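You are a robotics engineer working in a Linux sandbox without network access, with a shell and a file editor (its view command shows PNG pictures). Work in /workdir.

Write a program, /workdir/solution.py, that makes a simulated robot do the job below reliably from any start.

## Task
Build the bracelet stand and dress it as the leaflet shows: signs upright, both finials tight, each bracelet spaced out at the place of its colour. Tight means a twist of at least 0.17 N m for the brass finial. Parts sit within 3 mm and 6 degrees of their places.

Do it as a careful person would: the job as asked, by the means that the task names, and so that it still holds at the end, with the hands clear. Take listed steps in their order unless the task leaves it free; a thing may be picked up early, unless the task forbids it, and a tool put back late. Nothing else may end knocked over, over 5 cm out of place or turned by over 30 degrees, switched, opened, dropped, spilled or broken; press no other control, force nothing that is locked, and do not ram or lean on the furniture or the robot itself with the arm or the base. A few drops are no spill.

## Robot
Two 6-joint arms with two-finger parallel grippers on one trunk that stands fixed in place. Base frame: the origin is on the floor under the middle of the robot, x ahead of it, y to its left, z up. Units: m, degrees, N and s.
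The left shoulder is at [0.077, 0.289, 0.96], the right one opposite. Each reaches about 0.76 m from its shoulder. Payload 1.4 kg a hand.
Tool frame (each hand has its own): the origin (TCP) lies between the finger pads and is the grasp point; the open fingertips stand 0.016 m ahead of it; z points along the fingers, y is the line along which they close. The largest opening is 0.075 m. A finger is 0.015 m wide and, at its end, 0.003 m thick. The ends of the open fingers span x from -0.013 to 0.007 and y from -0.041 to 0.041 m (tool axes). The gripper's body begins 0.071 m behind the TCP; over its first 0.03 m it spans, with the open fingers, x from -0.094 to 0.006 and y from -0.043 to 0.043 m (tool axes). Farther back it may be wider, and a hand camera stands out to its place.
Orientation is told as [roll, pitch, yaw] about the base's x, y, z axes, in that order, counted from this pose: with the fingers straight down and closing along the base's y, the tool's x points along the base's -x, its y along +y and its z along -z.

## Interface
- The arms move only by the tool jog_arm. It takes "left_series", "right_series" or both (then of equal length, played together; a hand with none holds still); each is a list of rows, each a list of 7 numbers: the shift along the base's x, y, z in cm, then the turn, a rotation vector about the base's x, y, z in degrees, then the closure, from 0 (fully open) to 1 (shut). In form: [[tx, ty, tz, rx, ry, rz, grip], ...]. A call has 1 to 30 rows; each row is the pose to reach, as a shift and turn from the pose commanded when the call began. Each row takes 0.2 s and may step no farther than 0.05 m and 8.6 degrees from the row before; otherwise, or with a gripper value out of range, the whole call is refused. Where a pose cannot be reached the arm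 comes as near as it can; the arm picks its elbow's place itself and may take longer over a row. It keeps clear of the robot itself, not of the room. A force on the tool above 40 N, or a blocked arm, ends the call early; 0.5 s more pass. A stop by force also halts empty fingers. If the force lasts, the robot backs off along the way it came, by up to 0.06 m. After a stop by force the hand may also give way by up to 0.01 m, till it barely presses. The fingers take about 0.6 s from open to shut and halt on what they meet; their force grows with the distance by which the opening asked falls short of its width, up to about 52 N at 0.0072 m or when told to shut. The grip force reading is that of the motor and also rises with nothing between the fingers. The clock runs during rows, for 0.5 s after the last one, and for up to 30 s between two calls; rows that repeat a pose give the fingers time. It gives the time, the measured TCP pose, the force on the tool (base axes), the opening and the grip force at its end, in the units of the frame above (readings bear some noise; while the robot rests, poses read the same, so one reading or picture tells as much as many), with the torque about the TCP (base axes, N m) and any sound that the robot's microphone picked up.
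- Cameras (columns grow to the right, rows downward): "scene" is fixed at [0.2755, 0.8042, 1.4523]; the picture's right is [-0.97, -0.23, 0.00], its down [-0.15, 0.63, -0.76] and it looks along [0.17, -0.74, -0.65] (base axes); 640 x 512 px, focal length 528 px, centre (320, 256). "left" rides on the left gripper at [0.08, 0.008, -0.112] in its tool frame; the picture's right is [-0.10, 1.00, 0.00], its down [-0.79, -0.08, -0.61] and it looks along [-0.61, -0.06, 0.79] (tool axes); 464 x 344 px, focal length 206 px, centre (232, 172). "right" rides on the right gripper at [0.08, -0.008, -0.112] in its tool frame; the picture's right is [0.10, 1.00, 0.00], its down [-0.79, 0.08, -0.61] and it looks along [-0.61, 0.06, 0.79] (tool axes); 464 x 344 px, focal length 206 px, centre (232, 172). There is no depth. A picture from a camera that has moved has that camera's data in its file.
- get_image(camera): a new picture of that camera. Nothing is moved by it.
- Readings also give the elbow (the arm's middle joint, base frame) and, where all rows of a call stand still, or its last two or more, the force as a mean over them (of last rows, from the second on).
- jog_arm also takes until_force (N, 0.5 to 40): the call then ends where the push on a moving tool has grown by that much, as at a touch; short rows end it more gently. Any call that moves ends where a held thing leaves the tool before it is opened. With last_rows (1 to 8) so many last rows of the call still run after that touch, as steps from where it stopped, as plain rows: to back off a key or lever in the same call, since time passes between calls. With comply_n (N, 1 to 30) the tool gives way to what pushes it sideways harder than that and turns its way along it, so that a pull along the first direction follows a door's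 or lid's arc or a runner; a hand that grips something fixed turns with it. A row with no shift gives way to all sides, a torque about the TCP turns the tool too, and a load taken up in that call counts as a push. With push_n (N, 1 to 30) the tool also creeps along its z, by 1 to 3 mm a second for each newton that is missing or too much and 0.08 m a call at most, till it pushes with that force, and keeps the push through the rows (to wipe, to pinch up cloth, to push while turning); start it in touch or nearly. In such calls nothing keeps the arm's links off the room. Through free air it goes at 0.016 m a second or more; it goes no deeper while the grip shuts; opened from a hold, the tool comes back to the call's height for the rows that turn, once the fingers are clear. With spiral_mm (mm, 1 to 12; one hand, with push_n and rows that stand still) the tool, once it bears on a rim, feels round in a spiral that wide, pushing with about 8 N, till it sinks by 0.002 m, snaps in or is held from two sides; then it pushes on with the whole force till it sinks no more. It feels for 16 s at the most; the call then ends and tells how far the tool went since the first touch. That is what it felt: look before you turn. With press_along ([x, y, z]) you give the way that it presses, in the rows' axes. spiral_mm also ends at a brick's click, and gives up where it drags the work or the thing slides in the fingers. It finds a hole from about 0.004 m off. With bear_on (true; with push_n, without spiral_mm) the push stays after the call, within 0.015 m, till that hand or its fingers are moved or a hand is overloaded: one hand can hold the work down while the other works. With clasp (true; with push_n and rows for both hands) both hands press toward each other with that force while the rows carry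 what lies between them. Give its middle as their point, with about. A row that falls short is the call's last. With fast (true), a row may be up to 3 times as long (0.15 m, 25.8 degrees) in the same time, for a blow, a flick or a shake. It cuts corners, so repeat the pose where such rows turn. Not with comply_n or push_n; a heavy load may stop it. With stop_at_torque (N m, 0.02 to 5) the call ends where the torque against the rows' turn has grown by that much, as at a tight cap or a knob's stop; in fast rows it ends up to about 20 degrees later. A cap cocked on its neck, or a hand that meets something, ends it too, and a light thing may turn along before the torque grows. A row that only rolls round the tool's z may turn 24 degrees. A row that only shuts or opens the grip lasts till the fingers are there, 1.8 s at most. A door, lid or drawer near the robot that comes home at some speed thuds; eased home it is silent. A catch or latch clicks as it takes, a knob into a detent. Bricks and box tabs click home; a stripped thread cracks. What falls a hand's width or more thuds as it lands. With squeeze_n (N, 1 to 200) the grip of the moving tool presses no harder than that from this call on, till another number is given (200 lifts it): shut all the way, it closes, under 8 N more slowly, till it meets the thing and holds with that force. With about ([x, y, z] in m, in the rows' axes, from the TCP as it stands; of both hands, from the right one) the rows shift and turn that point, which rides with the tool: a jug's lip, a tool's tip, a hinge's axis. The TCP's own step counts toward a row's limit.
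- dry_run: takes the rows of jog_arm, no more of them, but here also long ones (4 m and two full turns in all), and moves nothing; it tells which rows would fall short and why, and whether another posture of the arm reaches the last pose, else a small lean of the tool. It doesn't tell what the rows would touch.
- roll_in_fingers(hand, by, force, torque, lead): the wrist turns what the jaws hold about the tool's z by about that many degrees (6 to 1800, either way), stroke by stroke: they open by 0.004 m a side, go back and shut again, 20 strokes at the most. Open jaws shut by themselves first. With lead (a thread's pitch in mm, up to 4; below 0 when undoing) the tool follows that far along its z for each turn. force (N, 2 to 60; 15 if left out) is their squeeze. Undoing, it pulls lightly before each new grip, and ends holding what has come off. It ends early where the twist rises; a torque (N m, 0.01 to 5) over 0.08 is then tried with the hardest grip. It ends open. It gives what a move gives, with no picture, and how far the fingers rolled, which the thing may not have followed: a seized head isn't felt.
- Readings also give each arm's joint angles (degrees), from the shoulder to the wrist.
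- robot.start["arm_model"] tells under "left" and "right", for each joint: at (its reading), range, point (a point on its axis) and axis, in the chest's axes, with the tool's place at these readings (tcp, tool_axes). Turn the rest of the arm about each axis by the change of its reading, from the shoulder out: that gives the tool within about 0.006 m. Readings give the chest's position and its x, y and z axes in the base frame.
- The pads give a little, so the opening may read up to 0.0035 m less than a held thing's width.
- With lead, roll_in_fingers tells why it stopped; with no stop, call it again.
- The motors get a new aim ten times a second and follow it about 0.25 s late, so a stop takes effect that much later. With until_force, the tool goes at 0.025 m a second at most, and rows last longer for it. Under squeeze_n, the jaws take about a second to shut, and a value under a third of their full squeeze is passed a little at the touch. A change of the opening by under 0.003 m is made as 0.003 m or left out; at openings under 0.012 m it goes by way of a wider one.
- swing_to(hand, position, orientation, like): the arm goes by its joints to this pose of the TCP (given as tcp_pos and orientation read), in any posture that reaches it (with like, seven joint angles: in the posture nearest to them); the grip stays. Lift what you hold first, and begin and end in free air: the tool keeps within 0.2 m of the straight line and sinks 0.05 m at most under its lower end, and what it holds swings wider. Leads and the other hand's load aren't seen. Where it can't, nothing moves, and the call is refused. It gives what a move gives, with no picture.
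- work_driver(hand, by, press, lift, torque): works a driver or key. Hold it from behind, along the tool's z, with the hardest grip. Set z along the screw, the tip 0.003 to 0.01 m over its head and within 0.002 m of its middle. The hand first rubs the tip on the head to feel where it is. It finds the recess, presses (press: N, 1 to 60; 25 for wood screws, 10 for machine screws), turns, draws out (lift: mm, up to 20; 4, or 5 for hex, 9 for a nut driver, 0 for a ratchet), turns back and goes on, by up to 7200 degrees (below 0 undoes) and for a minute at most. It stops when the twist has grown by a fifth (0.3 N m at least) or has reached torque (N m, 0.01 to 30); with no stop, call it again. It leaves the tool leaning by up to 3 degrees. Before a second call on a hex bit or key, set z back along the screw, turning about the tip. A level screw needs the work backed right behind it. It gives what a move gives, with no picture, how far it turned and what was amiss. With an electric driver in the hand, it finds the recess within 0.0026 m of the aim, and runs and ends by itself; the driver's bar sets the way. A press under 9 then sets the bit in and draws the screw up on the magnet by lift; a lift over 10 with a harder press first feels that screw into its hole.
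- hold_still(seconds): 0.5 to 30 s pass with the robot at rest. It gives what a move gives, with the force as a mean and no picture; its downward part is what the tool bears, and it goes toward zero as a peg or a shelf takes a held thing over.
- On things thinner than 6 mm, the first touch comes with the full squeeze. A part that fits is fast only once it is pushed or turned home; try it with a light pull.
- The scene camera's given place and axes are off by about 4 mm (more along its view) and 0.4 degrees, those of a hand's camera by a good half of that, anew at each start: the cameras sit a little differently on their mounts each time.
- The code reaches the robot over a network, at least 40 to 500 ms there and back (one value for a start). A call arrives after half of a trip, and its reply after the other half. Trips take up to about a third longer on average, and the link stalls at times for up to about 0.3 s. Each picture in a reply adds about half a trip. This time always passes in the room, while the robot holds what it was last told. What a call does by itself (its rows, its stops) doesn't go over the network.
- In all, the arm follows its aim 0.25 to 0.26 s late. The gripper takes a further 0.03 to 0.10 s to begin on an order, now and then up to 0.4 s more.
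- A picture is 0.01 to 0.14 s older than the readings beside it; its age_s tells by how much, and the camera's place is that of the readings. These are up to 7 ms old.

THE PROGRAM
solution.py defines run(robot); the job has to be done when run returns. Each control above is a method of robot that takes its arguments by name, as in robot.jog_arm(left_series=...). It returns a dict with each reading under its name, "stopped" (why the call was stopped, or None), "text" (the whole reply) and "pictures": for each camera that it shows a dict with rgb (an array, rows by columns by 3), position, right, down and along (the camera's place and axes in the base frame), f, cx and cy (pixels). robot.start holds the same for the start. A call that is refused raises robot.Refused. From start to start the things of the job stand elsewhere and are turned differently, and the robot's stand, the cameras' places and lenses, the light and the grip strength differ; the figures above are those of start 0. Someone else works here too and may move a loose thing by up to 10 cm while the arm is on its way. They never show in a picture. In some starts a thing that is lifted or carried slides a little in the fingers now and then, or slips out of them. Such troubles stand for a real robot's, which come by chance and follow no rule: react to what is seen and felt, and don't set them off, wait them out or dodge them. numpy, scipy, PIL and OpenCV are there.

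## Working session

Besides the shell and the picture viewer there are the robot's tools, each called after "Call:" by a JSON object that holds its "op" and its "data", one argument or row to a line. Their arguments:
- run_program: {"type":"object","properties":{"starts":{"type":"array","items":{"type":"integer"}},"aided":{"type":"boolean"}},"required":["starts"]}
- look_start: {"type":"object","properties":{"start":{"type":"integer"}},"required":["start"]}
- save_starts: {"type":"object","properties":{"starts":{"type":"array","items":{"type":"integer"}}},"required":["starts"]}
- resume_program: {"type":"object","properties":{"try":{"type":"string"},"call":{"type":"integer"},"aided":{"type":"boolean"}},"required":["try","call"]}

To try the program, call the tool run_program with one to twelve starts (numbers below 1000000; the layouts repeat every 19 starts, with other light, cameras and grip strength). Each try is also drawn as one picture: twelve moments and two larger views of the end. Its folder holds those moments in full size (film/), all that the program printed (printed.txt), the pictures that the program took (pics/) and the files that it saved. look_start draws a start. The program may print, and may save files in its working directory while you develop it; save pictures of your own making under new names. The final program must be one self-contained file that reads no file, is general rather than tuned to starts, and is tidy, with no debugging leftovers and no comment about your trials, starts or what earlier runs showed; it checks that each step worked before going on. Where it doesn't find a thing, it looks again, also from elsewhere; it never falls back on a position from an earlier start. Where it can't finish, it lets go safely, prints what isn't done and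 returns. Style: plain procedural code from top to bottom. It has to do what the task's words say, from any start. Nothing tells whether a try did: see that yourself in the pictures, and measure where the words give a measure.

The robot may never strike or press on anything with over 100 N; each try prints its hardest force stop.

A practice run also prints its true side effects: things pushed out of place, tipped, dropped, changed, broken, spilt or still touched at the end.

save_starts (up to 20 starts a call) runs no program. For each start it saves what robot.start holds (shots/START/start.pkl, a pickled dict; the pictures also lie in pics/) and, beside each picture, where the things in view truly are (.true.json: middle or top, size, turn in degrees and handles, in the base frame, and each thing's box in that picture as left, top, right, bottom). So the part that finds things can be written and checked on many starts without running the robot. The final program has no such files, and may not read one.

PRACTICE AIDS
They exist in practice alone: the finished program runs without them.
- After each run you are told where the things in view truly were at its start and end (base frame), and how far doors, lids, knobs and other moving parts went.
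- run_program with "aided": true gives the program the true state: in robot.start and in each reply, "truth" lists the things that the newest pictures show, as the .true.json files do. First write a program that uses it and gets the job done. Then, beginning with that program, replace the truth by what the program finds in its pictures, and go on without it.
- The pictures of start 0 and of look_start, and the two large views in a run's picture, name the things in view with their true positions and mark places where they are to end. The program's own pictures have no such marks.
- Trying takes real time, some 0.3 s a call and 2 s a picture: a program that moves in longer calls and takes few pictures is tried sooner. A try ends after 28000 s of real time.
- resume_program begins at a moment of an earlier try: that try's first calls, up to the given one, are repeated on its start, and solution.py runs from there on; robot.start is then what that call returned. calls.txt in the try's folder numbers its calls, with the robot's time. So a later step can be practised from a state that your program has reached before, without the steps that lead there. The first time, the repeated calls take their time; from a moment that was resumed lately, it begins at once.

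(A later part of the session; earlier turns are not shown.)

View /workdir/runs/066_start122/film.png

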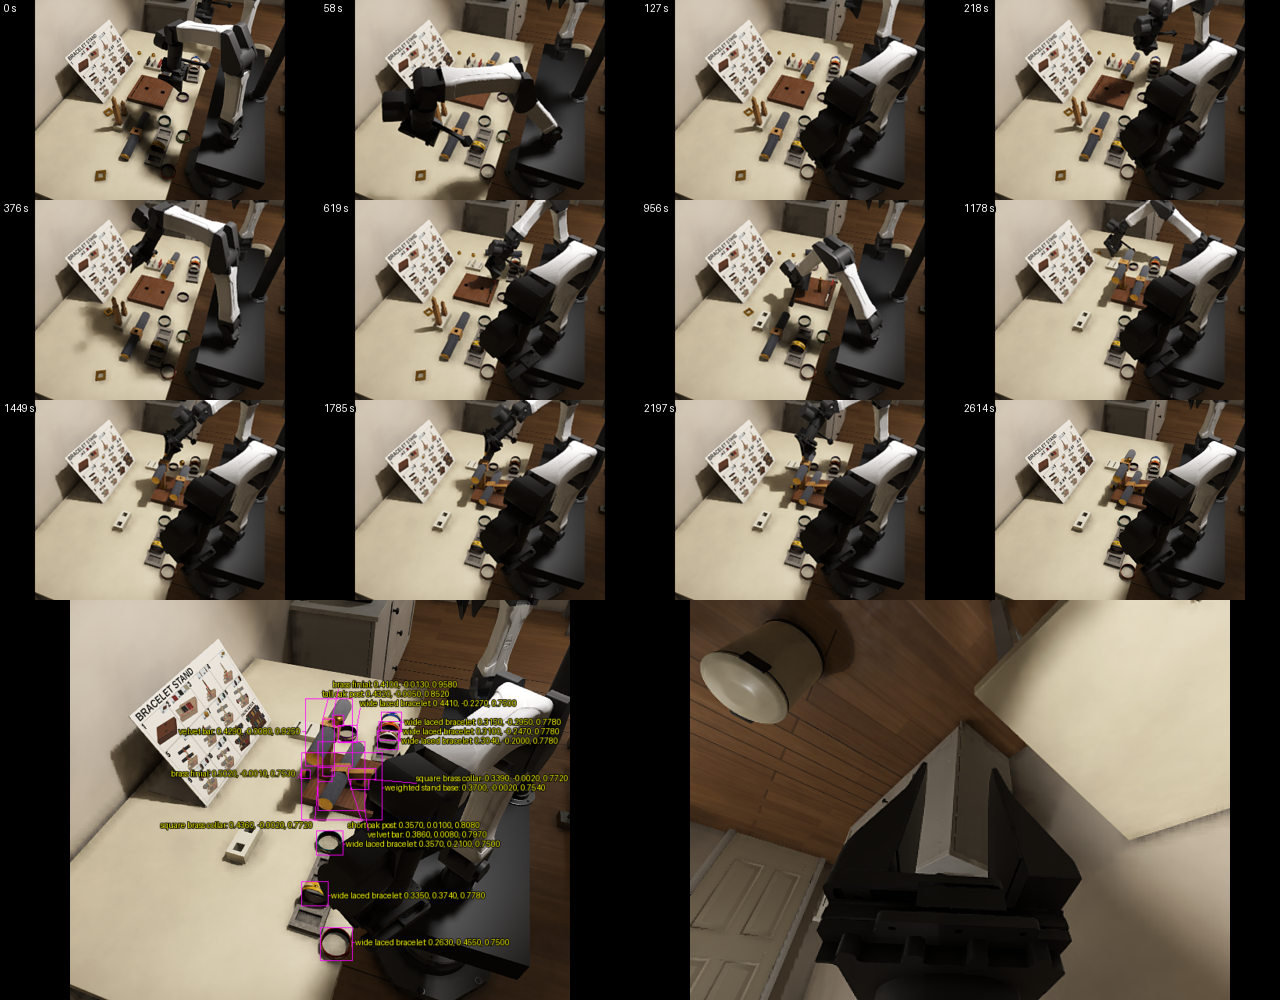

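```bash
cd /workdir/dev; sed -n 197,345p ../runs/066_start122/dbg.txt | cut -c1-170; sed -n 815,850p ../runs/066_start122/dbg.txt | cut -c1-170
```

```text
@ 19 hover bar call 411 shot 119 cpu 95
  hold [0.0 0.0 -0.0 0.0 0.0 0.0] 0.4356 0.4356 0.0456
  base [1.7 2.3 -0.3 0.2 -0.0 0.4] 0.9167 45
  mate [1.7 2.0 -0.3 0.2 -0.0 0.4] 0
  ways [0.6 0.2 0.2 0.2]
  catch [-1.000 1.000] [-6.0 2.9 -0.7]
     .. [-1.7 1.9 -3.2] [-8.6 -8.6 -0.1]
     .. [8.6 -8.8 -3.5] [-8.1 -8.1 -0.4]
     .. [8.6 -9.7 -7.2] [-8.8 0.1 -0.4]
     .. [2.0 -5.9 -15.6] [-1.3 0.1 -0.3]
  sunk [-0.7 -0.9 -1.4 0.2 0.3 0.0]
  base [1.4 0.6 0.1 0.1 0.0 0.3] 0.8462 75
  mate [1.6 -0.7 0.3 0.5 0.1 0.3] 0.311
  CHECK bar 2 [0.9 1.0 0.1] 0.3796 0.5956 0.5956 0.5956
@ 20 step bar call 423 shot 121 cpu 96
  take bar 1 ('right', 7) [0.421 -0.376 0.763] tool z [0.621 0.166 -0.766]
  seen [1.8 -0.1 0.5 -0.0 0.1 -0.1] 0.7245
  seen [0.1 -0.5 0.2 0.0 0.0 -0.1] 0.7086
  at [-1.0 0.9 -1.6 0.1 0.1 0.1]
  width 0.0459 0.046
  hold [-0.1 -0.1 -0.0 0.0 -0.3 -0.2] 0.511 0.4395 0.0459
@ 21 hover bar call 435 shot 124 cpu 97
  hold [-0.0 -0.0 0.0 -0.0 -0.0 0.0] 0.5566 0.5566 0.0459
  base [0.0 0.0 0.0 0.0 0.0 0.0] 0 0
  mate [0.0 0.0 0.0 0.0 0.0 0.0] 0
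  ways [0.2 inf 0.2 0.3]
  catch [1.000 1.000] [7.6 8.2 0.6]
     .. [7.5 5.2 -0.2] [-8.8 7.8 -0.0]
     .. [-8.3 -13.5 0.3] [-8.4 6.8 0.0]
     .. [-13.3 -15.8 0.9] [-9.2 0.1 -0.2]
     .. [-1.0 -7.4 0.4] [-1.7 -0.7 -0.3]
@ 22 hover bar call 445 shot 125 cpu 97
  hold [-0.0 -0.0 0.0 0.0 0.0 0.0] 0.5576 0.5576 0.0459
  base [0.0 0.0 0.0 0.0 0.0 0.0] 0 0
  mate [0.0 0.0 0.0 0.0 0.0 0.0] 0
  ways [0.2 inf 0.2 0.3]
  catch [-1.000 1.000] [-8.5 8.2 -0.9]
     .. [-4.0 3.8 -2.8] [-8.8 -8.9 0.3]
     .. [12.0 -10.7 -7.7] [-7.9 -8.0 0.1]
     .. [11.6 -13.2 -7.6] [-8.4 -0.1 0.1]
     .. [-1.1 -1.0 -26.1] [1.6 1.7 0.1]
  sunk [-0.6 -0.2 -1.0 -0.1 -0.0 0.0]
  base [-0.0 0.5 0.2 0.0 0.0 -0.0] 0.625 5
  mate [0.3 -0.4 0.1 0.3 0.1 -0.0] 0.6202
  CHECK bar 1 [0.495 0.783 -0.063] 0.4655 0.7183 0.7183 0.7183
@ 23 step finial call 457 shot 127 cpu 97
  take finial 1 ('right', 6) [0.618 -0.307 0.751] tool z [0.494 -0.077 -0.866]
  seen [0.3 -0.1 0.1 -0.0 -0.0 -0.0] 0.5489
  seen [-0.4 -1.2 -0.0 -0.0 -0.0 0.0] 0.5238
  at [-1.7 -0.6 -1.7 -0.0 0.3 -0.1]
  width 0.0238 0.024
  hold [-0.0 -0.0 0.5 0.0 0.0 0.0] 0.4564 0.4464 0.0238
@ 24 hover finial call 469 shot 130 cpu 101
  hold [-0.0 0.0 -0.7 0.0 0.1 -0.0] 0.2267 0.1911 0.0238
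  base [0.0 0.0 0.0 0.0 0.0 0.0] 0.3667 27
  mate [0.1 -0.3 -0.1 -0.1 -0.0 -0.1] 0.1672
  ways [1.3 1.4 1.4 1.4]
  catch [1.000 1.000] [38.8 -5.9 74.1]
     .. [40.2 -6.6 69.1] [-13.6 -1.8 -2.8]
     .. [38.1 -12.7 68.6] [-13.6 -2.9 -2.8]
  hold [-0.0 -0.0 0.0 -0.0 0.0 -0.0] 0.2489 0.2489 0.026
  base [1.1 1.0 0.4 0.0 -0.1 0.0] 0.8636 41
  mate [1.6 0.7 0.4 0.0 -0.1 -0.5] 0.1956
  pull [-7.3 -5.9 1.8 -1.3 2.1 -0.1] 0.2094 0.1018
  sunk [-3.9 -2.5 -0.2 -0.4 1.2 -0.1]
  tighten left [45.0 -5.0 -55.0 -105.0]
  base [-0.7 1.6 -0.0 0.0 0.1 0.1] 0.7609 43
  mate [-1.1 2.0 0.2 -0.3 0.1 0.2] 0.5914
finial: it isn't between the fingers
@ 25 step finial call 493 shot 134 cpu 101
  stayed finial 1 [0.9 -0.5 -0.1 -0.0 0.0 0.0] 0.127
     fits upright 0.51 leaning 0.50 upright 0.50 leaning 0.48
  candidate finial 1 0.4772 upright [0.390 -0.051 0.778] -> 0.5053 upright [0.390 -0.051 0.778]
  FOUND finial 1 upright [0.390 -0.051 0.778] axes x [1.000 -0.015 -0.000] z [0.000 0.000 1.000]
  take finial 2 ('right', 8) [0.721 -0.300 0.751] tool z [0.766 -0.005 -0.643]
  seen [-0.8 0.5 -0.1 -0.0 -0.0 -0.0] 0.5824
  seen [0.0 -1.8 0.1 0.0 -0.0 -0.0] 0.5066
  at [-1.3 0.6 -1.5 -0.0 0.3 -0.1]
  width 0.0241 0.024
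  hold [0.0 0.0 0.0 0.0 -0.0 0.0] 0.4467 0.4467 0.0241
@ 26 hover finial call 521 shot 143 cpu 113
  hold [0.0 0.0 0.0 0.0 0.0 0.0] 0.1975 0.1975 0.0238
  base [0.0 0.0 0.0 0.0 0.0 0.0] 0.3725 48
  mate [1.7 -1.3 0.1 0.2 -0.4 -0.4] 0.4056
  ways [1.4 1.4 2.0 1.5]
  catch [1.000 -1.000] [4.1 0.2 4.8]
     .. [7.9 -3.1 4.0] [10.0 9.3 0.6]
     .. [-3.3 6.6 -0.9] [11.1 10.3 0.1]
     .. [-11.7 15.8 -5.1] [13.0 1.4 0.2]
  hold [0.1 0.0 3.9 0.0 0.0 0.0] 0.2276 0.1798 0.0238
  base [1.3 1.1 0.7 0.0 -0.1 -0.1] 0.7414 55
  mate [2.0 -0.2 0.2 0.4 -0.2 -1.4] 0.4984
  pull [-2.0 -1.3 7.4 -0.6 0.9 0.0] 0.5004 0.2647
@ 27 hover finial call 534 shot 146 cpu 114
  hold [-0.0 0.0 0.0 -0.0 0.0 0.0] 0.1199 0.1199 0.0238
  base [1.1 2.0 0.9 0.1 -0.1 0.1] 0.8269 49
  mate [0.9 2.7 0.6 0.0 -0.1 -0.6] 0.6464
  ways [1.4 1.3 1.9 1.4]
  catch [1.000 1.000] [-2.5 0.8 -0.0]
     .. [-0.7 -0.3 -3.7] [-11.0 11.4 -0.5]
     .. [-17.1 -11.6 -9.2] [-11.4 13.2 -1.2]
  hold [0.0 0.0 0.0 0.0 0.0 0.0] 0.183 0.183 0.0238
  base [1.1 1.7 0.5 0.1 -0.1 0.0] 0.8472 69
  mate [-1.0 2.3 0.5 -0.2 -0.5 -0.5] 0.5918
  pull [-3.2 -2.4 7.2 -0.8 0.9 -0.0] 0.6059 0.1699
@ 28 hover finial call 546 shot 149 cpu 115
  hold [-0.0 0.0 0.0 -0.0 0.0 -0.0] 0.1076 0.1076 0.0238
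  base [0.9 1.7 1.1 0.1 -0.1 0.1] 0.78 47
  mate [1.0 2.0 0.8 -0.1 -0.4 -0.4] 0.6675
  ways [1.3 1.3 1.9 1.4]
  catch [-1.000 -1.000] [-4.6 -1.0 -0.1]
     .. [-5.8 1.9 -9.2] [11.8 -10.0 -0.3]
     .. [1.7 6.6 -8.8] [11.8 -10.0 -0.9]
     .. [-0.1 8.9 -6.7] [12.0 1.3 -0.5]
     .. [-4.1 6.0 -7.7] [1.0 1.2 -0.0]
  sunk [-1.9 -1.7 1.7 -0.1 0.2 0.1]
  hold [-0.0 0.0 0.0 0.0 0.0 0.0] 0.2394 0.2394 0.0238
  base [0.9 1.6 1.0 0.2 0.0 -0.1] 0.6182 52
  mate [1.8 1.6 1.2 0.2 -0.0 -0.6] 0.2362
  pull [-2.8 -3.3 6.6 -0.8 1.0 -0.1] 0.622 0.1134
@ 29 step finial call 560 shot 152 cpu 115
@ 30 hover finial call 561 shot 152 cpu 115
  hold [-0.0 0.0 0.0 0.0 0.0 0.0] 0.1145 0.1145 0.0238
  base [0.0 0.0 0.0 0.0 0.0 0.0] 0 2
  mate [0.4 1.4 0.8 -0.1 -0.1 -0.4] 0.6758
  ways [1.2 1.1 1.3 1.2]
  catch [1.000 -1.000] [-1.9 -2.3 -1.4]
     .. [-0.7 -2.9 -9.0] [10.9 11.9 0.1]
     .. [-13.7 10.9 -9.5] [11.1 12.6 -0.4]
     .. [-17.3 16.3 -9.3] [12.2 1.9 0.4]
  hold [-0.0 0.0 0.0 0.0 0.0 0.0] 0.2683 0.2683 0.0238
  base [0.3 1.5 0.9 0.1 -0.1 0.2] 0.6364 8
  mate [-0.2 1.8 1.0 0.1 -0.1 0.3] 0.162
  pull [-1.9 -2.0 5.7 -0.5 0.9 -0.1] 0.6065 0.2383
@ 31 hover finial call 574 shot 155 cpu 116
  hold [-0.0 0.0 0.0 0.0 0.0 0.0] 0.1139 0.1139 0.0238
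  base [0.0 0.0 0.0 0.0 0.0 0.0] 0 2
  mate [0.9 1.4 0.9 -0.1 -0.1 -0.6] 0.6922
  ways [1.2 1.1 1.2 1.2]
  catch [1.000 1.000] [-0.5 2.5 -0.2]
     .. [0.6 3.8 -9.0] [-11.2 11.7 0.5]
     .. [-15.2 -11.2 -9.4] [-10.9 12.6 -0.1]
     .. [-17.1 -13.9 -9.0] [-11.4 1.8 -0.6]
  hold [-0.0 0.0 0.0 -0.0 0.0 0.0] 0.2313 0.2313 0.0238
  base [1.3 0.3 0.8 0.1 -0.1 -0.2] 0.8235 14
  mate [2.0 0.4 1.2 0.2 -0.1 -0.2] 0.1037
  pull [-2.6 -1.3 5.6 -0.9 1.2 0.1] 0.6362 0.2659
@ 32 hover finial call 587 shot 158 cpu 117
  hold [-0.0 0.0 0.0 0.0 -0.0 0.0] 0.157 0.157 0.0238
@ 78 step finial call 1046 shot 263 cpu 141
@ 79 hover finial call 1047 shot 263 cpu 141
  hold [-0.0 0.0 0.0 0.0 -0.0 0.0] 0.1376 0.1376 0.0238
  base [0.0 0.0 0.0 0.0 0.0 0.0] 0 0
  mate [0.3 2.3 0.9 -0.1 -0.1 -1.1] 0.6975
  ways [1.1 1.1 1.2 1.2]
  catch [1.000 -1.000] [0.5 -1.5 -2.7]
     .. [1.6 -1.6 -4.2] [10.9 11.0 0.2]
     .. [-7.6 9.1 -3.7] [10.7 10.8 -0.3]
     .. [-7.2 9.6 -3.4] [11.1 -0.3 -0.1]
     .. [2.4 5.7 -2.9] [0.202 -0.703 0.508]
  sunk [5.5 4.3 7.2 1.1 -1.8 0.2]
  tighten left [20.0 -20.0 -60.0 -100.0]
  base [0.0 0.0 0.0 0.0 0.0 0.0] 0.5 7
  mate [-5.3 -2.0 -0.8 1.3 -0.1 -1.3] 0.6076
finial: it isn't between the fingers
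@ 80 step finial call 1069 shot 265 cpu 141
  stayed finial 2 [-5.7 -2.7 -0.4 0.0 -0.0 -0.0] 0.1193
     fits leaning 0.65 leaning 0.55 upright 0.47 upturned 0.46
  candidate finial 2 0.4715 lying [0.325 0.062 0.780] -> 0.5521 leaning [0.323 0.057 0.783]
  FOUND finial 2 leaning [0.323 0.057 0.783] axes x [0.291 0.694 -0.659] z [-0.326 -0.576 -0.750]
finial: the finial 1 is out of reach
@ 81 step finial call 1085 shot 271 cpu 191
     fits leaning 0.55 leaning 0.46 leaning 0.42 upturned 0.42
  candidate finial 1 0.4003 lying [0.505 0.001 0.752] -> 0.5503 leaning [0.506 0.006 0.757]
  FOUND finial 1 leaning [0.506 0.006 0.757] axes x [0.853 0.415 -0.317] z [0.066 0.516 0.854]
finial: the finial 1 is out of reach
@ 82 step finial call 1098 shot 275 cpu 228
  stayed finial 1 [-0.1 -1.0 0.1 0.0 -0.0 0.1] 0.479
finial: the finial 1 is out of reach
Not done: finial, finial, yellow bracelet, teal bracelet, purple bracelet, orange bracelet, white bracelet, red bracelet, blue bracelet, green bracelet
END calls 1102 cpu 258
```

```bash
cd /workdir/dev; cat sh1.py sh3.py; grep -n -A16 "hover finial" ../runs/066_start121/dbg.txt | cut -c1-150 | head -60
```

```text
from lib import *
L=run_log(*map(int,sys.argv[1].split(':'))); ims=[]
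idx=eval(sys.argv[2]) if len(sys.argv)>2 else range(len(L['shots']))
size=float(sys.argv[3]) if len(sys.argv)>3 else .06
for i in idx:
    p=L['shots'][i]; v=shot_view(p); h=p['cam']; T=v['eye']@inv(camera_on(h))
    items=[(t['kind'],T@p['hold'] if t['state']=='held' else t['pose']) for n,t in p['things'].items() if n not in('trunk','leaflet') and (t['state']=='held' or gap(t['pose'],T)[0]<.2)]
    im=np.ascontiguousarray(zoom(v,items if len(sys.argv)<5 else [],put(T,[[0,0,.02]])[0],size,330)); cv2.putText(im,str(i),(3,14),0,.5,(255,0,0)); ims.append(im)
save(grid(ims,4),'/tmp/o.png')
"""sh3.py RUN:START "name" idx : zoom on a named thing with its believed pose drawn"""
from lib import *
ims=[]; name=sys.argv[2]; L=run_log(*map(int,sys.argv[1].split(':')))
for i in eval(sys.argv[3]):
    p=L['shots'][i]; v=shot_view(p); t=p['things'][name]; P=v['eye']@inv(camera_on(p['cam']))@p['hold'] if t['state']=='held' else t['pose']
    im=np.ascontiguousarray(zoom(v,[(t['kind'],P)],P[:3,3],float(sys.argv[4]) if len(sys.argv)>4 else .055,330,1.3)); cv2.putText(im,'%d %s'%(i,t['state']),(3,14),0,.5,(255,0,0)); ims.append(im)
save(grid(ims,4),'/tmp/o.png')
235:@ 22 hover finial call 438 shot 122 cpu 99
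236-  hold [0.0 -0.0 0.0 0.0 0.0 0.0] 0.411 0.411 0.0241
237-  base [1.0 -0.5 0.5 -0.0 -0.0 -0.1] 0.8 77
238-  mate [0.9 -1.4 0.6 0.0 0.0 -0.3] 0.6673
239-  ways [1.3 inf 1.2 1.3]
240-  catch [-1.000 1.000] [-4.6 1.9 0.6]
241-     .. [-1.4 0.2 -1.6] [-11.2 -11.1 -0.2]
242-     .. [4.8 -6.5 -2.9] [-10.9 -11.0 -0.1]
243-     .. [5.3 -8.1 -2.9] [-11.0 -0.1 0.1]
244-     .. [2.7 -3.3 -4.2] [-0.285 -0.256 -0.371]
245-  sunk [2.2 0.5 5.5 0.5 -0.6 -0.2]
246-  tighten left [45.0 -5.0 -55.0 -105.0]
247-  base [1.5 0.1 0.3 0.0 -0.1 -0.1] 0.74 47
248-  mate [1.6 -0.1 0.2 -0.0 -0.0 -0.1] 0.7209
249-     turn 0.4167 [-0.9 -1.4 5.5 -0.6 0.3 -0.0] 0.05
250-     turn 0.8333 [-0.2 -0.5 4.6 -0.5 0.2 -0.1] -0.01
251-     turn 1.25 [-1.2 -1.0 3.9 -0.6 0.0 0.1] 0.08
--
283:@ 24 hover finial call 559 shot 128 cpu 102
284-  hold [0.0 0.0 -0.0 0.0 -0.0 0.0] 0.5919 0.5919 0.0241
285-  base [-0.3 0.1 -0.1 -0.0 0.0 -0.1] 0.7273 19
286-  mate [0.8 -0.1 0.2 -0.3 0.1 -0.2] 0.768
287-  ways [1.4 2.3 1.2 1.2]
288-  catch [-1.000 -1.000] [-3.9 -15.2 -3.3]
289-     .. [-0.3 -14.8 -4.5] [7.8 -10.7 -1.8]
290-     .. [5.9 -10.3 -3.9] [6.8 -10.4 -2.1]
291-     .. [11.9 -6.8 -3.9] [6.5 -0.6 -0.2]
292-     .. [6.1 2.7 -4.7] [0.169 -0.543 -0.083]
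293-  sunk [1.4 2.7 5.4 0.9 -0.5 -0.0]
294-  tighten left [20.0 -18.3 -56.7 -95.0]
295-  base [0.9 -1.1 0.1 -0.0 -0.0 -0.3] 0.7692 10
296-  mate [0.7 -1.0 0.1 -0.7 0.0 -0.5] 0.7371
297-     turn 0.3194 [-0.1 0.3 5.4 -0.2 0.2 0.3] 0.02
298-     turn 0.6389 [-0.2 1.2 4.7 -0.1 -0.1 0.3] 0.1
299-     turn 0.9583 [-0.3 1.1 3.5 0.5 0.1 0.3] 0.07
```

```bash
cd /workdir/dev; ls; wc -l src/*.py; sed -n 235,275p ../runs/066_start122/dbg.txt | cut -c1-260
```

```text
an2.py
an3.py
an4.py
an5.py
an6.py
an7.py
build.sh
cal1.py
cal2.py
cal3.py
cal4.py
cmpw.py
colours.py
cont.py
dbg1.py
dbg2.py
dbg2b.py
dbg3.py
dbg4.py
dbg5.py
dbg6.py
dbg7.py
dbg8.py
det1.py
det2.py
dims.py
dr1.py
dr2.py
dr3.py
dry.py
e1.py
e2.py
e3.py
e4.py
e4b.py
e5.py
ed.py
ex1.py
ex10.py
ex11.py
ex12.py
ex13.py
ex14.py
ex15.py
ex16.py
ex17.py
ex18.py
ex19.py
ex2.py
ex20.py
ex21.py
ex4.py
ex5.py
ex6.py
ex7.py
ex8.py
ex9.py
exhead.py
exhead2.py
exhead3.py
fin1.py
fin2.py
fin3.py
fin4.py
fin5.py
fingers.py
fixw.py
fr.py
fr2.py
full.py
hold1.py
hold2.py
hooks.py
ids.pkl
kin.py
lay.py
lay2.py
leaf.py
leaf2.py
leaf3.py
lib.py
look1.py
look2.py
lookonly.py
lookonly2.py
mk.py
mkworlds.py
pl1.py
pl10.py
pl11.py
pl2.py
pl3.py
pl4.py
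pl5.py
pl6.py
pl7.py
pl8.py
pl9.py
rc.py
replay.py
replay2.py
ringdata.py
ringev.py
ringset.py
ringtest.py
ringtest2.py
ringtest3.py
ringtrace.py
rp3.py
rp4.py
rp5.py
rp6.py
sh1.py
sh2.py
sh3.py
skim.sh
skip.py
slip1.py
src
t1.py
t2.py
t3.py
t4.py
t5.py
t6.py
t7.py
t8.py
t_aside.py
t_lr.py
t_lr2.py
t_lr3.py
t_lr4.py
t_lr5.py
tr.py
unused.py
util.py
v1.py
worlds.pkl
x1.py
     9 src/p0_head.py
   152 src/p1_arm.py
   189 src/p2_shapes.py
   471 src/p3_vision.py
   139 src/p4_calib.py
   125 src/p5_room.py
   120 src/p6_move.py
   309 src/p7_look.py
   213 src/p8_plan.py
   365 src/p9_carry.py
   200 src/pa_base.py
   146 src/pb_fit.py
    91 src/pc_screw.py
   280 src/pd_job.py
  2809 total
     .. [12.0 -10.7 -7.7] [-7.9 -8.0 0.1]
     .. [11.6 -13.2 -7.6] [-8.4 -0.1 0.1]
     .. [-1.1 -1.0 -26.1] [1.6 1.7 0.1]
  sunk [-0.6 -0.2 -1.0 -0.1 -0.0 0.0]
  base [-0.0 0.5 0.2 0.0 0.0 -0.0] 0.625 5
  mate [0.3 -0.4 0.1 0.3 0.1 -0.0] 0.6202
  CHECK bar 1 [0.495 0.783 -0.063] 0.4655 0.7183 0.7183 0.7183
@ 23 step finial call 457 shot 127 cpu 97
  take finial 1 ('right', 6) [0.618 -0.307 0.751] tool z [0.494 -0.077 -0.866]
  seen [0.3 -0.1 0.1 -0.0 -0.0 -0.0] 0.5489
  seen [-0.4 -1.2 -0.0 -0.0 -0.0 0.0] 0.5238
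  at [-1.7 -0.6 -1.7 -0.0 0.3 -0.1]
  width 0.0238 0.024
  hold [-0.0 -0.0 0.5 0.0 0.0 0.0] 0.4564 0.4464 0.0238
@ 24 hover finial call 469 shot 130 cpu 101
  hold [-0.0 0.0 -0.7 0.0 0.1 -0.0] 0.2267 0.1911 0.0238
  base [0.0 0.0 0.0 0.0 0.0 0.0] 0.3667 27
  mate [0.1 -0.3 -0.1 -0.1 -0.0 -0.1] 0.1672
  ways [1.3 1.4 1.4 1.4]
  catch [1.000 1.000] [38.8 -5.9 74.1]
     .. [40.2 -6.6 69.1] [-13.6 -1.8 -2.8]
     .. [38.1 -12.7 68.6] [-13.6 -2.9 -2.8]
  hold [-0.0 -0.0 0.0 -0.0 0.0 -0.0] 0.2489 0.2489 0.026
  base [1.1 1.0 0.4 0.0 -0.1 0.0] 0.8636 41
  mate [1.6 0.7 0.4 0.0 -0.1 -0.5] 0.1956
  pull [-7.3 -5.9 1.8 -1.3 2.1 -0.1] 0.2094 0.1018
  sunk [-3.9 -2.5 -0.2 -0.4 1.2 -0.1]
  tighten left [45.0 -5.0 -55.0 -105.0]
  base [-0.7 1.6 -0.0 0.0 0.1 0.1] 0.7609 43
  mate [-1.1 2.0 0.2 -0.3 0.1 0.2] 0.5914
finial: it isn't between the fingers
@ 25 step finial call 493 shot 134 cpu 101
  stayed finial 1 [0.9 -0.5 -0.1 -0.0 0.0 0.0] 0.127
     fits upright 0.51 leaning 0.50 upright 0.50 leaning 0.48
  candidate finial 1 0.4772 upright [0.390 -0.051 0.778] -> 0.5053 upright [0.390 -0.051 0.778]
  FOUND finial 1 upright [0.390 -0.051 0.778] axes x [1.000 -0.015 -0.000] z [0.000 0.000 1.000]
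  take finial 2 ('right', 8) [0.721 -0.300 0.751] tool z [0.766 -0.005 -0.643]
  seen [-0.8 0.5 -0.1 -0.0 -0.0 -0.0] 0.5824
  seen [0.0 -1.8 0.1 0.0 -0.0 -0.0] 0.5066
  at [-1.3 0.6 -1.5 -0.0 0.3 -0.1]
  width 0.0241 0.024
```

```bash
cd /workdir/dev; cat src/pb_fit.py
```

```text
# ---------------------------------------------------------------- fitting parts together

# How a kind goes in: the corner that leads (mm), and along x and y: the tilt toward it, how far aside of its mate it comes down (mm)
# and the force (N) with which it then slides up to it. The last two are negative where the held part has the hole.
ENTRIES = {"sign": ((2, 27, -27), (14, 8), (1.2, 2.5, 0), (1.1, 1.4, 0)),
           "post": ((10, 10, 0), (8, 8), (3.5, 3.5, 0), (1, 1, 0)),
           "collar": ((11, 11, -4.5), (9, 9), (-2, -2, 0), (-1.2, -1.2, 0)),
           "bar": ((7.5, 7.5, -23), (8, 8), (-2.5, -2.5, 0), (-1.4, -1.4, 0)),
           "finial": ((2, 2, -11), (11, 11), (-1.8, -1.8, 0), (-1, -1, 0))}
WAYS = np.array([[1, 1, 0], [1, -1, 0], [-1, 1, 0], [-1, -1, 0]])
# A post leans in its socket by this share of its height before it resists.
POST_PLAY = 0.045
# The entry in stages: rows; shares of the way aside and of the mate's play; height (mm); shares of both tilts; shares of both
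# sideways forces; and the downward force (N).
ENTRY_STAGES = [(0, 1, 0, 4, 1, 1, 0, 0, 0), (4, 1, 0, -3, 1, 1, 0, 0, 0), (2, 1, 0, -3, 1, 1, 0, 0, 2.5),
                (4, -0.3, -1, -3, 1, 1, 1.2, 1.2, 2.5), (2, -0.3, -1, -4, 1, 1, 1.2, 1.2, 2.5),
                (5, -0.3, -1, -4, 0, 1, 1, 1.8, 2), (1, -0.3, -1, -4, 0, 1, 1, 1.8, 2),
                (6, -0.3, -1, -5, 0, 0, 0.7, 1.3, 2.5), (3, 0, -0.3, -6, 0, 0, 0.2, 0.3, 3.5)]


def stages(*keys):
    """Values, one a row, that go evenly from each key (rows, values...) to the next."""
    keys = np.array(keys, float)
    return np.stack([np.interp(np.arange(1, keys[:, 0].sum() + 1), np.cumsum(keys[:, 0]), column) for column in keys[:, 1:].T], -1)


def entry_poses(entry, mouth, way):
    """Poses of a part about the mouth of its place, row by row, the forces on its leading corner, and that corner."""
    corner, (along, across), aside, force, lean = entry
    rows, corner = stages(*ENTRY_STAGES), (way + UP) * corner / 1000
    places = rows[:, 2:3] * UP + (rows[:, 1:2] * lean - rows[:, :1] * aside) * way
    tilts = pose(rot(rows[:, [4, 3, 3]] * [-way[1] * across, way[0] * along, 0]))
    forces = (rows[:, [5, 6, 6]] * force * way) @ mouth[:3, :3].T - rows[:, 7:] * UP
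    return mouth @ pose(p=corner + places / 1000) @ tilts @ pose(p=-corner), forces, corner


def best_ways(hand, entry, mouth, post):
    """The corners toward which the held part can be tilted, first the one with the most room."""
    costs = []
    for way in WAYS:
        poses = entry_poses(entry, mouth, way)[0][::3]
        q = joints_for(hand, poses @ inv(ARMS[hand]["hold"]))
        room = min(arm_room(hand, q, ARMS[hand]["width"], [post]).min(),
                   thing_room(THINGS[ARMS[hand]["held"]]["kind"], poses, [post or "base"]).min())
        costs.append(strain(q).max() + 100 * max(0.015 - room, 0) if room > 0 else np.inf)
    dbg("ways", np.array(costs))
    return [WAYS[k] for k in np.argsort(costs) if np.isfinite(costs[k])]


def catch(robot, hand, entry, mouth, way):
    """Dip one corner into its mate, slide up to it and straighten, first one way and then the other.
    Gives how deep (m) the part then is."""
    poses, forces, corner = entry_poses(entry, mouth, way)
    carry(robot, hand, poses[0], 0.008)
    dbg("catch", way[:2], (put(inv(mouth) @ held_pose(hand), [corner])[0] - corner) * 1000)
    for part in np.split(np.arange(len(poses)), [6, 12, 18]):
        press(robot, hand, poses[part], np.c_[forces, 0 * forces][part], corner)
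        reached = put(inv(mouth) @ held_pose(hand), [corner])[0] - corner
        dbg("   ..", reached * 1000, turn_of(inv(mouth) @ held_pose(hand)))
        if (reached * way * np.sign(entry[3])).max() > 0.007 + entry[4] / 1000:
            return 0.0
    return -reached[2]


def entry_for(step):
    """A kind's entry, widened by how far (mm) its post leans at that height."""
    corner, tilts, aside, force = ENTRIES[step["family"]]
    lean = POST_PLAY * (SHAFT[step["post"]] + TENON * (step["family"] != "collar")) if step["post"] else 0
    return corner, tilts, np.array(aside) - lean / 2 * (step["family"] != "finial"), force, lean


def anchor(robot, hand, mate, picture=None):
    """The pose that takes a part of the stand from where it is noted to where this hand's camera sees it.
    The base stands in for a part that is hidden; if neither is there, the base counts as lost."""
    picture, thing, base = picture or snap(robot, hand), THINGS[mate], THINGS["base"]["pose"]
    if ARMS[hand]["held"]:
        see_hold(hand, picture)
    view = view_with_load(hand, picture, mate, "base")
    seen, share, count, _ = refine("base", base, [view], [3, 3, 2, 0.5, 0.5, 1], 5)
    offset, merit = seen @ inv(base) if share > 0.6 else np.eye(4), 0.0
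    dbg("base", off(offset @ thing["pose"], thing["pose"]), share, count)
    if mate != "base":
        seen, merit = track(thing["kind"], offset @ thing["pose"], [view], [2, 2, 1, 1, 1, 1.5])
        dbg("mate", off(seen @ shift(z=SHAFT.get(mate, 0) / 1000), thing["pose"] @ shift(z=SHAFT.get(mate, 0) / 1000)), merit)
        offset = seen @ inv(thing["pose"]) if merit > 0.4 else offset
    if count > 25 and share < 0.3 and merit < 0.25:
        THINGS["base"]["state"] = "guessed"
        raise RuntimeError("the base isn't where it was")
    return offset


def enter_mouth(robot, hand, goal, step):
    """Lead the held part into or over its mate, by another corner at each try. Gives how deep (m) it then is."""
    entry, mouth = entry_for(step), goal @ shift(z=step["depth"])
    if not (ways := best_ways(hand, entry, mouth, step["post"])):
        raise RuntimeError("no room to tilt it")
    if step["post"]:
        carry(robot, hand, mouth @ shift(z=0.004), 0.008)
    return catch(robot, hand, entry, mouth, ways[step["attempt"] % len(ways)])


def insert(robot, hand, P, step, mate):
    """Set a sign or post into the base, or a collar or bar over its post. Tells whether it went home.
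    One that has slid in the fingers unseen seems to stay high, so later tries allow for that."""
    goal = anchor(robot, hand, mate) @ P
    return enter_mouth(robot, hand, goal, step) > 0.006 and sink(robot, hand, goal, 5) < (0.016 if step["attempt"] > 1 else 0.003)


def withdraw(robot, hand, step):
    """Take the held part straight off its place, if it is there."""
    base, now = THINGS["base"]["pose"], held_pose(hand)
    place, out = (base @ step["place"])[:3, 3], base[:3, :3] @ step["out"]
    left = (place + out - now[:3, 3]) @ unit(out)
    if 0.002 < left < np.linalg.norm(out) + 0.03 and np.linalg.norm(np.cross(place - now[:3, 3], unit(out))) < 0.03:
        relax(robot, hand)
        if step["family"] == "bracelet":
            carry(robot, hand, now := moved(now, SAG + (place[2] - now[2, 3]) * UP), 0.006)
        carry(robot, hand, moved(now, left * unit(out)), 0.006)


def hang(robot, hand, P, step, mate):
    """Lower a bracelet onto its bar, and again with a corrected aim till it is at its place."""
    along, bias = THINGS["base"]["pose"][:3, :3] @ unit(step["out"]), 0.0
    for left in range(6)[::-1]:
        goal = anchor(robot, hand, mate) @ P
        carry(robot, hand, moved(goal, -bias * along - 0.001 * UP), 0.004)
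        miss = (held_pose(hand) - goal)[:3, 3] @ along
        dbg("hung", off(held_pose(hand), goal), bias * 1000)
        if abs(miss) < 0.0008 or not left:
            break
        bias += 0.7 * miss
        carry(robot, hand, moved(goal, 0.012 * along + SAG), 0.005)


def thread(robot, hand, P, step, mate):
    """Pass a bracelet over the end of its bar and along to its place. Tells whether it went on."""
    out, goal = THINGS["base"]["pose"][:3, :3] @ step["out"], moved(anchor(robot, hand, mate) @ P, SAG)
    carry(robot, hand, moved(goal, out - 0.008 * unit(out)), 0.008)
    dbg("mouth", off(held_pose(hand), moved(goal, out)))
    carry(robot, hand, moved(goal, 0.012 * unit(out)), 0.008)
    if (held_pose(hand) - goal)[:3, 3] @ unit(out) > 0.018:
        return False
    hang(robot, hand, P, step, mate)
    return True
```

```bash
cd /workdir/dev; cat src/p6_move.py src/pc_screw.py
```

```text
# ---------------------------------------------------------------- moving the arms

STIFFNESS = np.array([80, 80, 80, 10, 10, 10.0])
TOOL_FLIP = np.diag([-1.0, 1, -1])


def mishaps(robot):
    """The errors after which a step is tried again; a LookupError ends the job."""
    return RuntimeError, ValueError, robot.Refused


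def note(reply):
    """Keep both arms' readings, and the way in which each joint last moved."""
    for hand, arm in ARMS.items():
        R = Rotation.from_euler("xyz", reply[hand + "_orientation"], degrees=True).as_matrix() @ TOOL_FLIP
        q = inverse(hand, pose(R, reply[hand + "_tcp_pos"]))
        step = q - arm.get("q", q)
        arm["way"] = np.where(np.abs(step) > 0.15, np.sign(step), arm.get("way", 0.0))
        arm["q"], arm["width"], arm["twist"] = q, reply[hand + "_width"], reply[hand + "_torque"][2]


def tool_of(hand):
    return true_tool(hand, ARMS[hand]["q"], ARMS[hand]["way"])


def swing(robot, hand, q):
    """Send the arm to a posture near by, which also makes its aim known again."""
    T, now = forward(hand, q), ARMS[hand]["q"]
    angles = Rotation.from_matrix(T[:3, :3] @ TOOL_FLIP).as_euler("xyz", degrees=True)
    note(robot.swing_to(hand=hand, position=T[:3, 3].tolist(), orientation=angles.tolist(), like=np.insert(now, 2, 0).tolist()))
    ARMS[hand]["aim"] = np.array(q)


def play(robot, hand, aims, **options):
    """Give the motors these aims one after another, with rows in between where a step is too long."""
    arm, rows = ARMS[hand], []
    aims = np.clip(aims, JOINT_RANGE[:, 0] + 0.3 + LEAST_BEND, JOINT_RANGE[:, 1] - 0.3)
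    for a, b in zip(np.vstack([arm["aim"], aims]), aims):
        length, angle = gap(forward(hand, a), forward(hand, b))
        rows += list(np.linspace(a, b, int(max(length / 0.04, angle / 7, np.abs(b - a).max() / 8)) + 2)[1:])
    for part in np.array_split(rows, (len(rows) + 29) // 30):
        start, tools = forward(hand, arm["aim"]), forward(hand, part)
        series = np.c_[100 * (tools[:, :3, 3] - start[:3, 3]), turn_of(tools @ inv(start)), np.full(len(part), arm["grip"])]
        reply = robot.jog_arm(**{hand + "_series": series.tolist()}, **options)
        note(reply)
        arm["aim"] = part[-1]
        if trouble := reply["stopped"] or [reply[key] for key in reply if "out of reach" in key]:
            swing(robot, hand, arm["q"])
            raise RuntimeError(f"the {hand} arm was stopped: {trouble}")
    return reply


def lead(hand, q, way):
    """How far beyond a posture the aim has to lie for joints that move this way to get there against friction."""
    torque = weight_torque(hand, q)
    band = [0.55, 0.38, 0.46, 0.78, 0.84, 0.8] + np.abs(torque) * [0, 0.13, 0.11, 0.29, 0.6, 0]
    return way * band + [0, -0.2, 0.18, 0, 0, 0] + torque * [0, 0.003, 0.08, 0, 0.9, 0]


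def bearing(hand, q, wrench, point):
    """How far beyond a posture the aim has to lie for the arm to bear with this force and torque on a point in the room."""
    force, lever = wrench[:3], point - true_tool(hand, q)[:3, 3]
    return np.degrees(jacobian(hand, q).T @ np.r_[force, wrench[3:] + np.cross(lever, force)] / STIFFNESS)


def follow(robot, hand, postures, extra=0.0):
    """Lead the joints through these postures, one a row, and let them rest at the last."""
    path, way, ways = np.vstack([ARMS[hand]["q"], postures]), np.zeros(6), []
    for k in range(1, len(path)):
        ahead = path[min(k + 1, len(path) - 1)] - path[k - 1]
        way = np.where(np.abs(ahead) > 0.06, np.sign(ahead), way)
        ways.append(way)
    aims = path[1:] + lead(hand, path[1:], np.array(ways)) + extra
    return play(robot, hand, np.vstack([aims, aims[-1], aims[-1], aims[-1] - lead(hand, path[-1], way) + lead(hand, path[-1], 0)]))


def eased(length, angle, pace):
    """Fractions of a way, one a row, that start and end gently."""
    t = np.linspace(0, 1, int(max(length / pace, angle / (180 * pace))) + 4)[1:]
    return 6 * t ** 2 - 8 * t ** 3 + 3 * t ** 4


def glide(robot, hand, goal, pace=0.012):
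    """Move the tool in a straight line to a pose."""
    start = tool_of(hand)
    way = np.sign(joints_for(hand, goal) - ARMS[hand]["q"])
    postures = joints_for(hand, blend(start, goal, eased(*gap(start, goal), pace)), way)
    if not np.isfinite(postures).all():
        raise RuntimeError(f"out of the {hand} arm's reach")
    follow(robot, hand, postures)


def travel(robot, hand, goal):
    """Move the arm to a posture by a free way; the narrower the way, the slower."""
    start = ARMS[hand]["q"]
    if np.abs(start + lead(hand, start, 0) - ARMS[hand]["aim"]).max() > 3:
        swing(robot, hand, start)
    for wanted in (0.025, 0.012, 0.005):
        if corners := route(hand, start, goal, wanted):
            pace = 0.007 + 0.6 * wanted
            legs = [a + eased(np.abs(b - a).max() / 180, 0, pace)[:, None] * (b - a) for a, b in zip([start] + corners, corners)]
            return follow(robot, hand, np.vstack(legs))
    raise RuntimeError(f"no free way for the {hand} arm")


def grip(robot, hand, opening, squeeze=200):
    """Set the fingers to an opening; at 0 they close on what is between them."""
    ARMS[hand]["grip"] = float(np.clip(1 - opening / FULL_OPEN, 0, 1))
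    play(robot, hand, [ARMS[hand]["aim"]] * 3, squeeze_n=squeeze)


def snap(robot, hand):
    """Take a picture with a hand's camera."""
    arm = ARMS[hand]
    picture = develop(robot.get_image(camera=hand)["pictures"][hand], hand, arm["mount"], arm["width"], arm["way"])
    if "cast" in arm:
        balance(picture, eye_of(picture), arm["cast"])
    return picture


# ---------------------------------------------------------------- screwing a finial on

TURNING_GRASP = pinches(spin(), 0, -8, (35,), 24)[0]
THREAD_LENGTH, THREAD_PITCH = 0.0053, 0.0008
# The twist asked for, and the most that the joints' friction adds to its reading (N m).
TIGHT, TWIST_FRICTION = 0.17, 0.1


def is_fast(robot, hand, mate):
    """Try with a light pull whether the held finial is on its thread: then it hardly rises, or its bar rises with it."""
    relax(robot, hand)
    start, bar = held_pose(hand), anchor(robot, hand, mate) @ THINGS[mate]["pose"]
    carry(robot, hand, moved(start, 0.011 * UP), 0.004)
    views, lift = [glance(robot, hand, mate)], held_pose(hand) @ inv(start)
    stayed, rose = [closeness("bar", refine("bar", T, views, [1, 1, 0.5, 1, 1, 1], 3)[0], views) for T in (bar, lift @ bar)]
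    dbg("pull", off(held_pose(hand), start), stayed, rose)
    if fast := (held_pose(hand) - start)[2, 3] < 0.004 or rose > max(stayed + 0.08, 0.4):
        sink(robot, hand, start, 4)
    return fast


def set_on_stud(robot, hand, P, step, mate):
    """Set a finial on its stud. Tells whether the thread took it; one that drops right down belongs on the other post."""
    goal, finial = anchor(robot, hand, mate) @ P, THINGS[ARMS[hand]["held"]]
    height = sink(robot, hand, goal, 3) if enter_mouth(robot, hand, goal, step) > 0.002 else step["depth"]
    if abs(height - THREAD_LENGTH) < 0.002 or is_fast(robot, hand, mate):
        return True
    if height < THREAD_LENGTH:
        finial["misfit"] = step["post"]
    return False


def about_stud(goal, height, yaws):
    """Poses of a finial that stands so high above its place, at these turns."""
    return moved(goal @ pose(rot(np.asarray(yaws, float)[:, None] * UP)), height * UP)


def stroke_of(hand, goal, name, mate):
    """The longest run of turns, clockwise from above, through which the hand can follow a finial."""
    yaws = np.arange(180, -181, -5)
    q = joints_for(hand, about_stud(goal, 0.0, yaws) @ TURNING_GRASP[0])
    fine = np.maximum(strain(q), strain(joints_for(hand, about_stud(goal, 0.045, yaws) @ TURNING_GRASP[0]))) < 1.1
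    fine[fine] = arm_room(hand, q[fine], 0.04, [name], [mate]) > 0.006
    longest = max(np.split(np.arange(len(yaws)), np.nonzero(~fine)[0]), key=len)
    return yaws[longest[fine[longest]]]


def turn_on_stud(robot, hand, goal, count, yaw, force=0.0):
    """Turn the hand about the stud to that yaw, bearing down with that force on a finial that has had so many turns."""
    now, height = yaw_of(inv(goal) @ held_pose(hand)), max(THREAD_LENGTH - THREAD_PITCH * count, 0) + 0.0005
    yaws = np.linspace(now, yaw, int(abs(yaw - now) / 6.5) + 3)[1:]
    press(robot, hand, about_stud(goal, height, yaws), np.tile(force * DOWNWARD, (len(yaws), 1)), (0, 0, -0.011))


def tighten(robot, step, mate):
    """Screw a finial down, stroke by stroke, till it has twice resisted with more than the twist that is asked for."""
    finial, P = THINGS[step["by"]], THINGS["base"]["pose"] @ step["place"]
    hand, yaws = max([(hand, stroke_of(hand, P, step["by"], mate)) for hand in SIDE], key=lambda stroke: len(stroke[1]))
    if len(yaws) < 8:
        raise RuntimeError("no room to turn it")
    arm, stops = ARMS[hand], np.linspace(yaws[0], yaws[-1], len(yaws) // 12 + 2)
    dbg("tighten", hand, stops)
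    approach(robot, hand, 0.04, about_stud(P, 0.045, stops)[0] @ TURNING_GRASP[0])
    goal, arm["hold"] = anchor(robot, hand, mate) @ P, inv(TURNING_GRASP[0])
    carry(robot, hand, about_stud(goal, THREAD_LENGTH, stops)[0], 0.006)
    while step["resisted"] < 2:
        turn_on_stud(robot, hand, goal, step["turns"], stops[0])
        grip(robot, hand, 0.0, 45)
        if abs(arm["width"] - 0.024) > 0.004:
            finial["state"] = "guessed"
            grip(robot, hand, 0.04)
            glide(robot, hand, moved(tool_of(hand), LIFT))
            raise RuntimeError("it isn't between the fingers")
        if step["turns"] > 13:
            step["turns"] = 6.0
            if not is_fast(robot, hand, mate):
                finial.update(state="held", misfit=step["post"])
                arm["held"], arm["grasp"] = step["by"], TURNING_GRASP
                glide(robot, hand, moved(tool_of(hand), LIFT / 2))
            raise RuntimeError("it doesn't get tight")
        for start, stop in zip(stops, stops[1:]) if step["turns"] > 4.5 else [stops[[0, -1]]]:
            if step["resisted"] < 2:
                step["turns"] += (start - stop) / 360
                turn_on_stud(robot, hand, goal, step["turns"], stop, 1)
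                step["resisted"] += step["turns"] > 5.5 and arm["twist"] > TIGHT + TWIST_FRICTION
                dbg("   turn", step["turns"], off(held_pose(hand), about_stud(goal, 0, [stop])[0]), arm["twist"])
        relax(robot, hand)
        grip(robot, hand, 0.04)
    glide(robot, hand, moved(tool_of(hand), LIFT))
```

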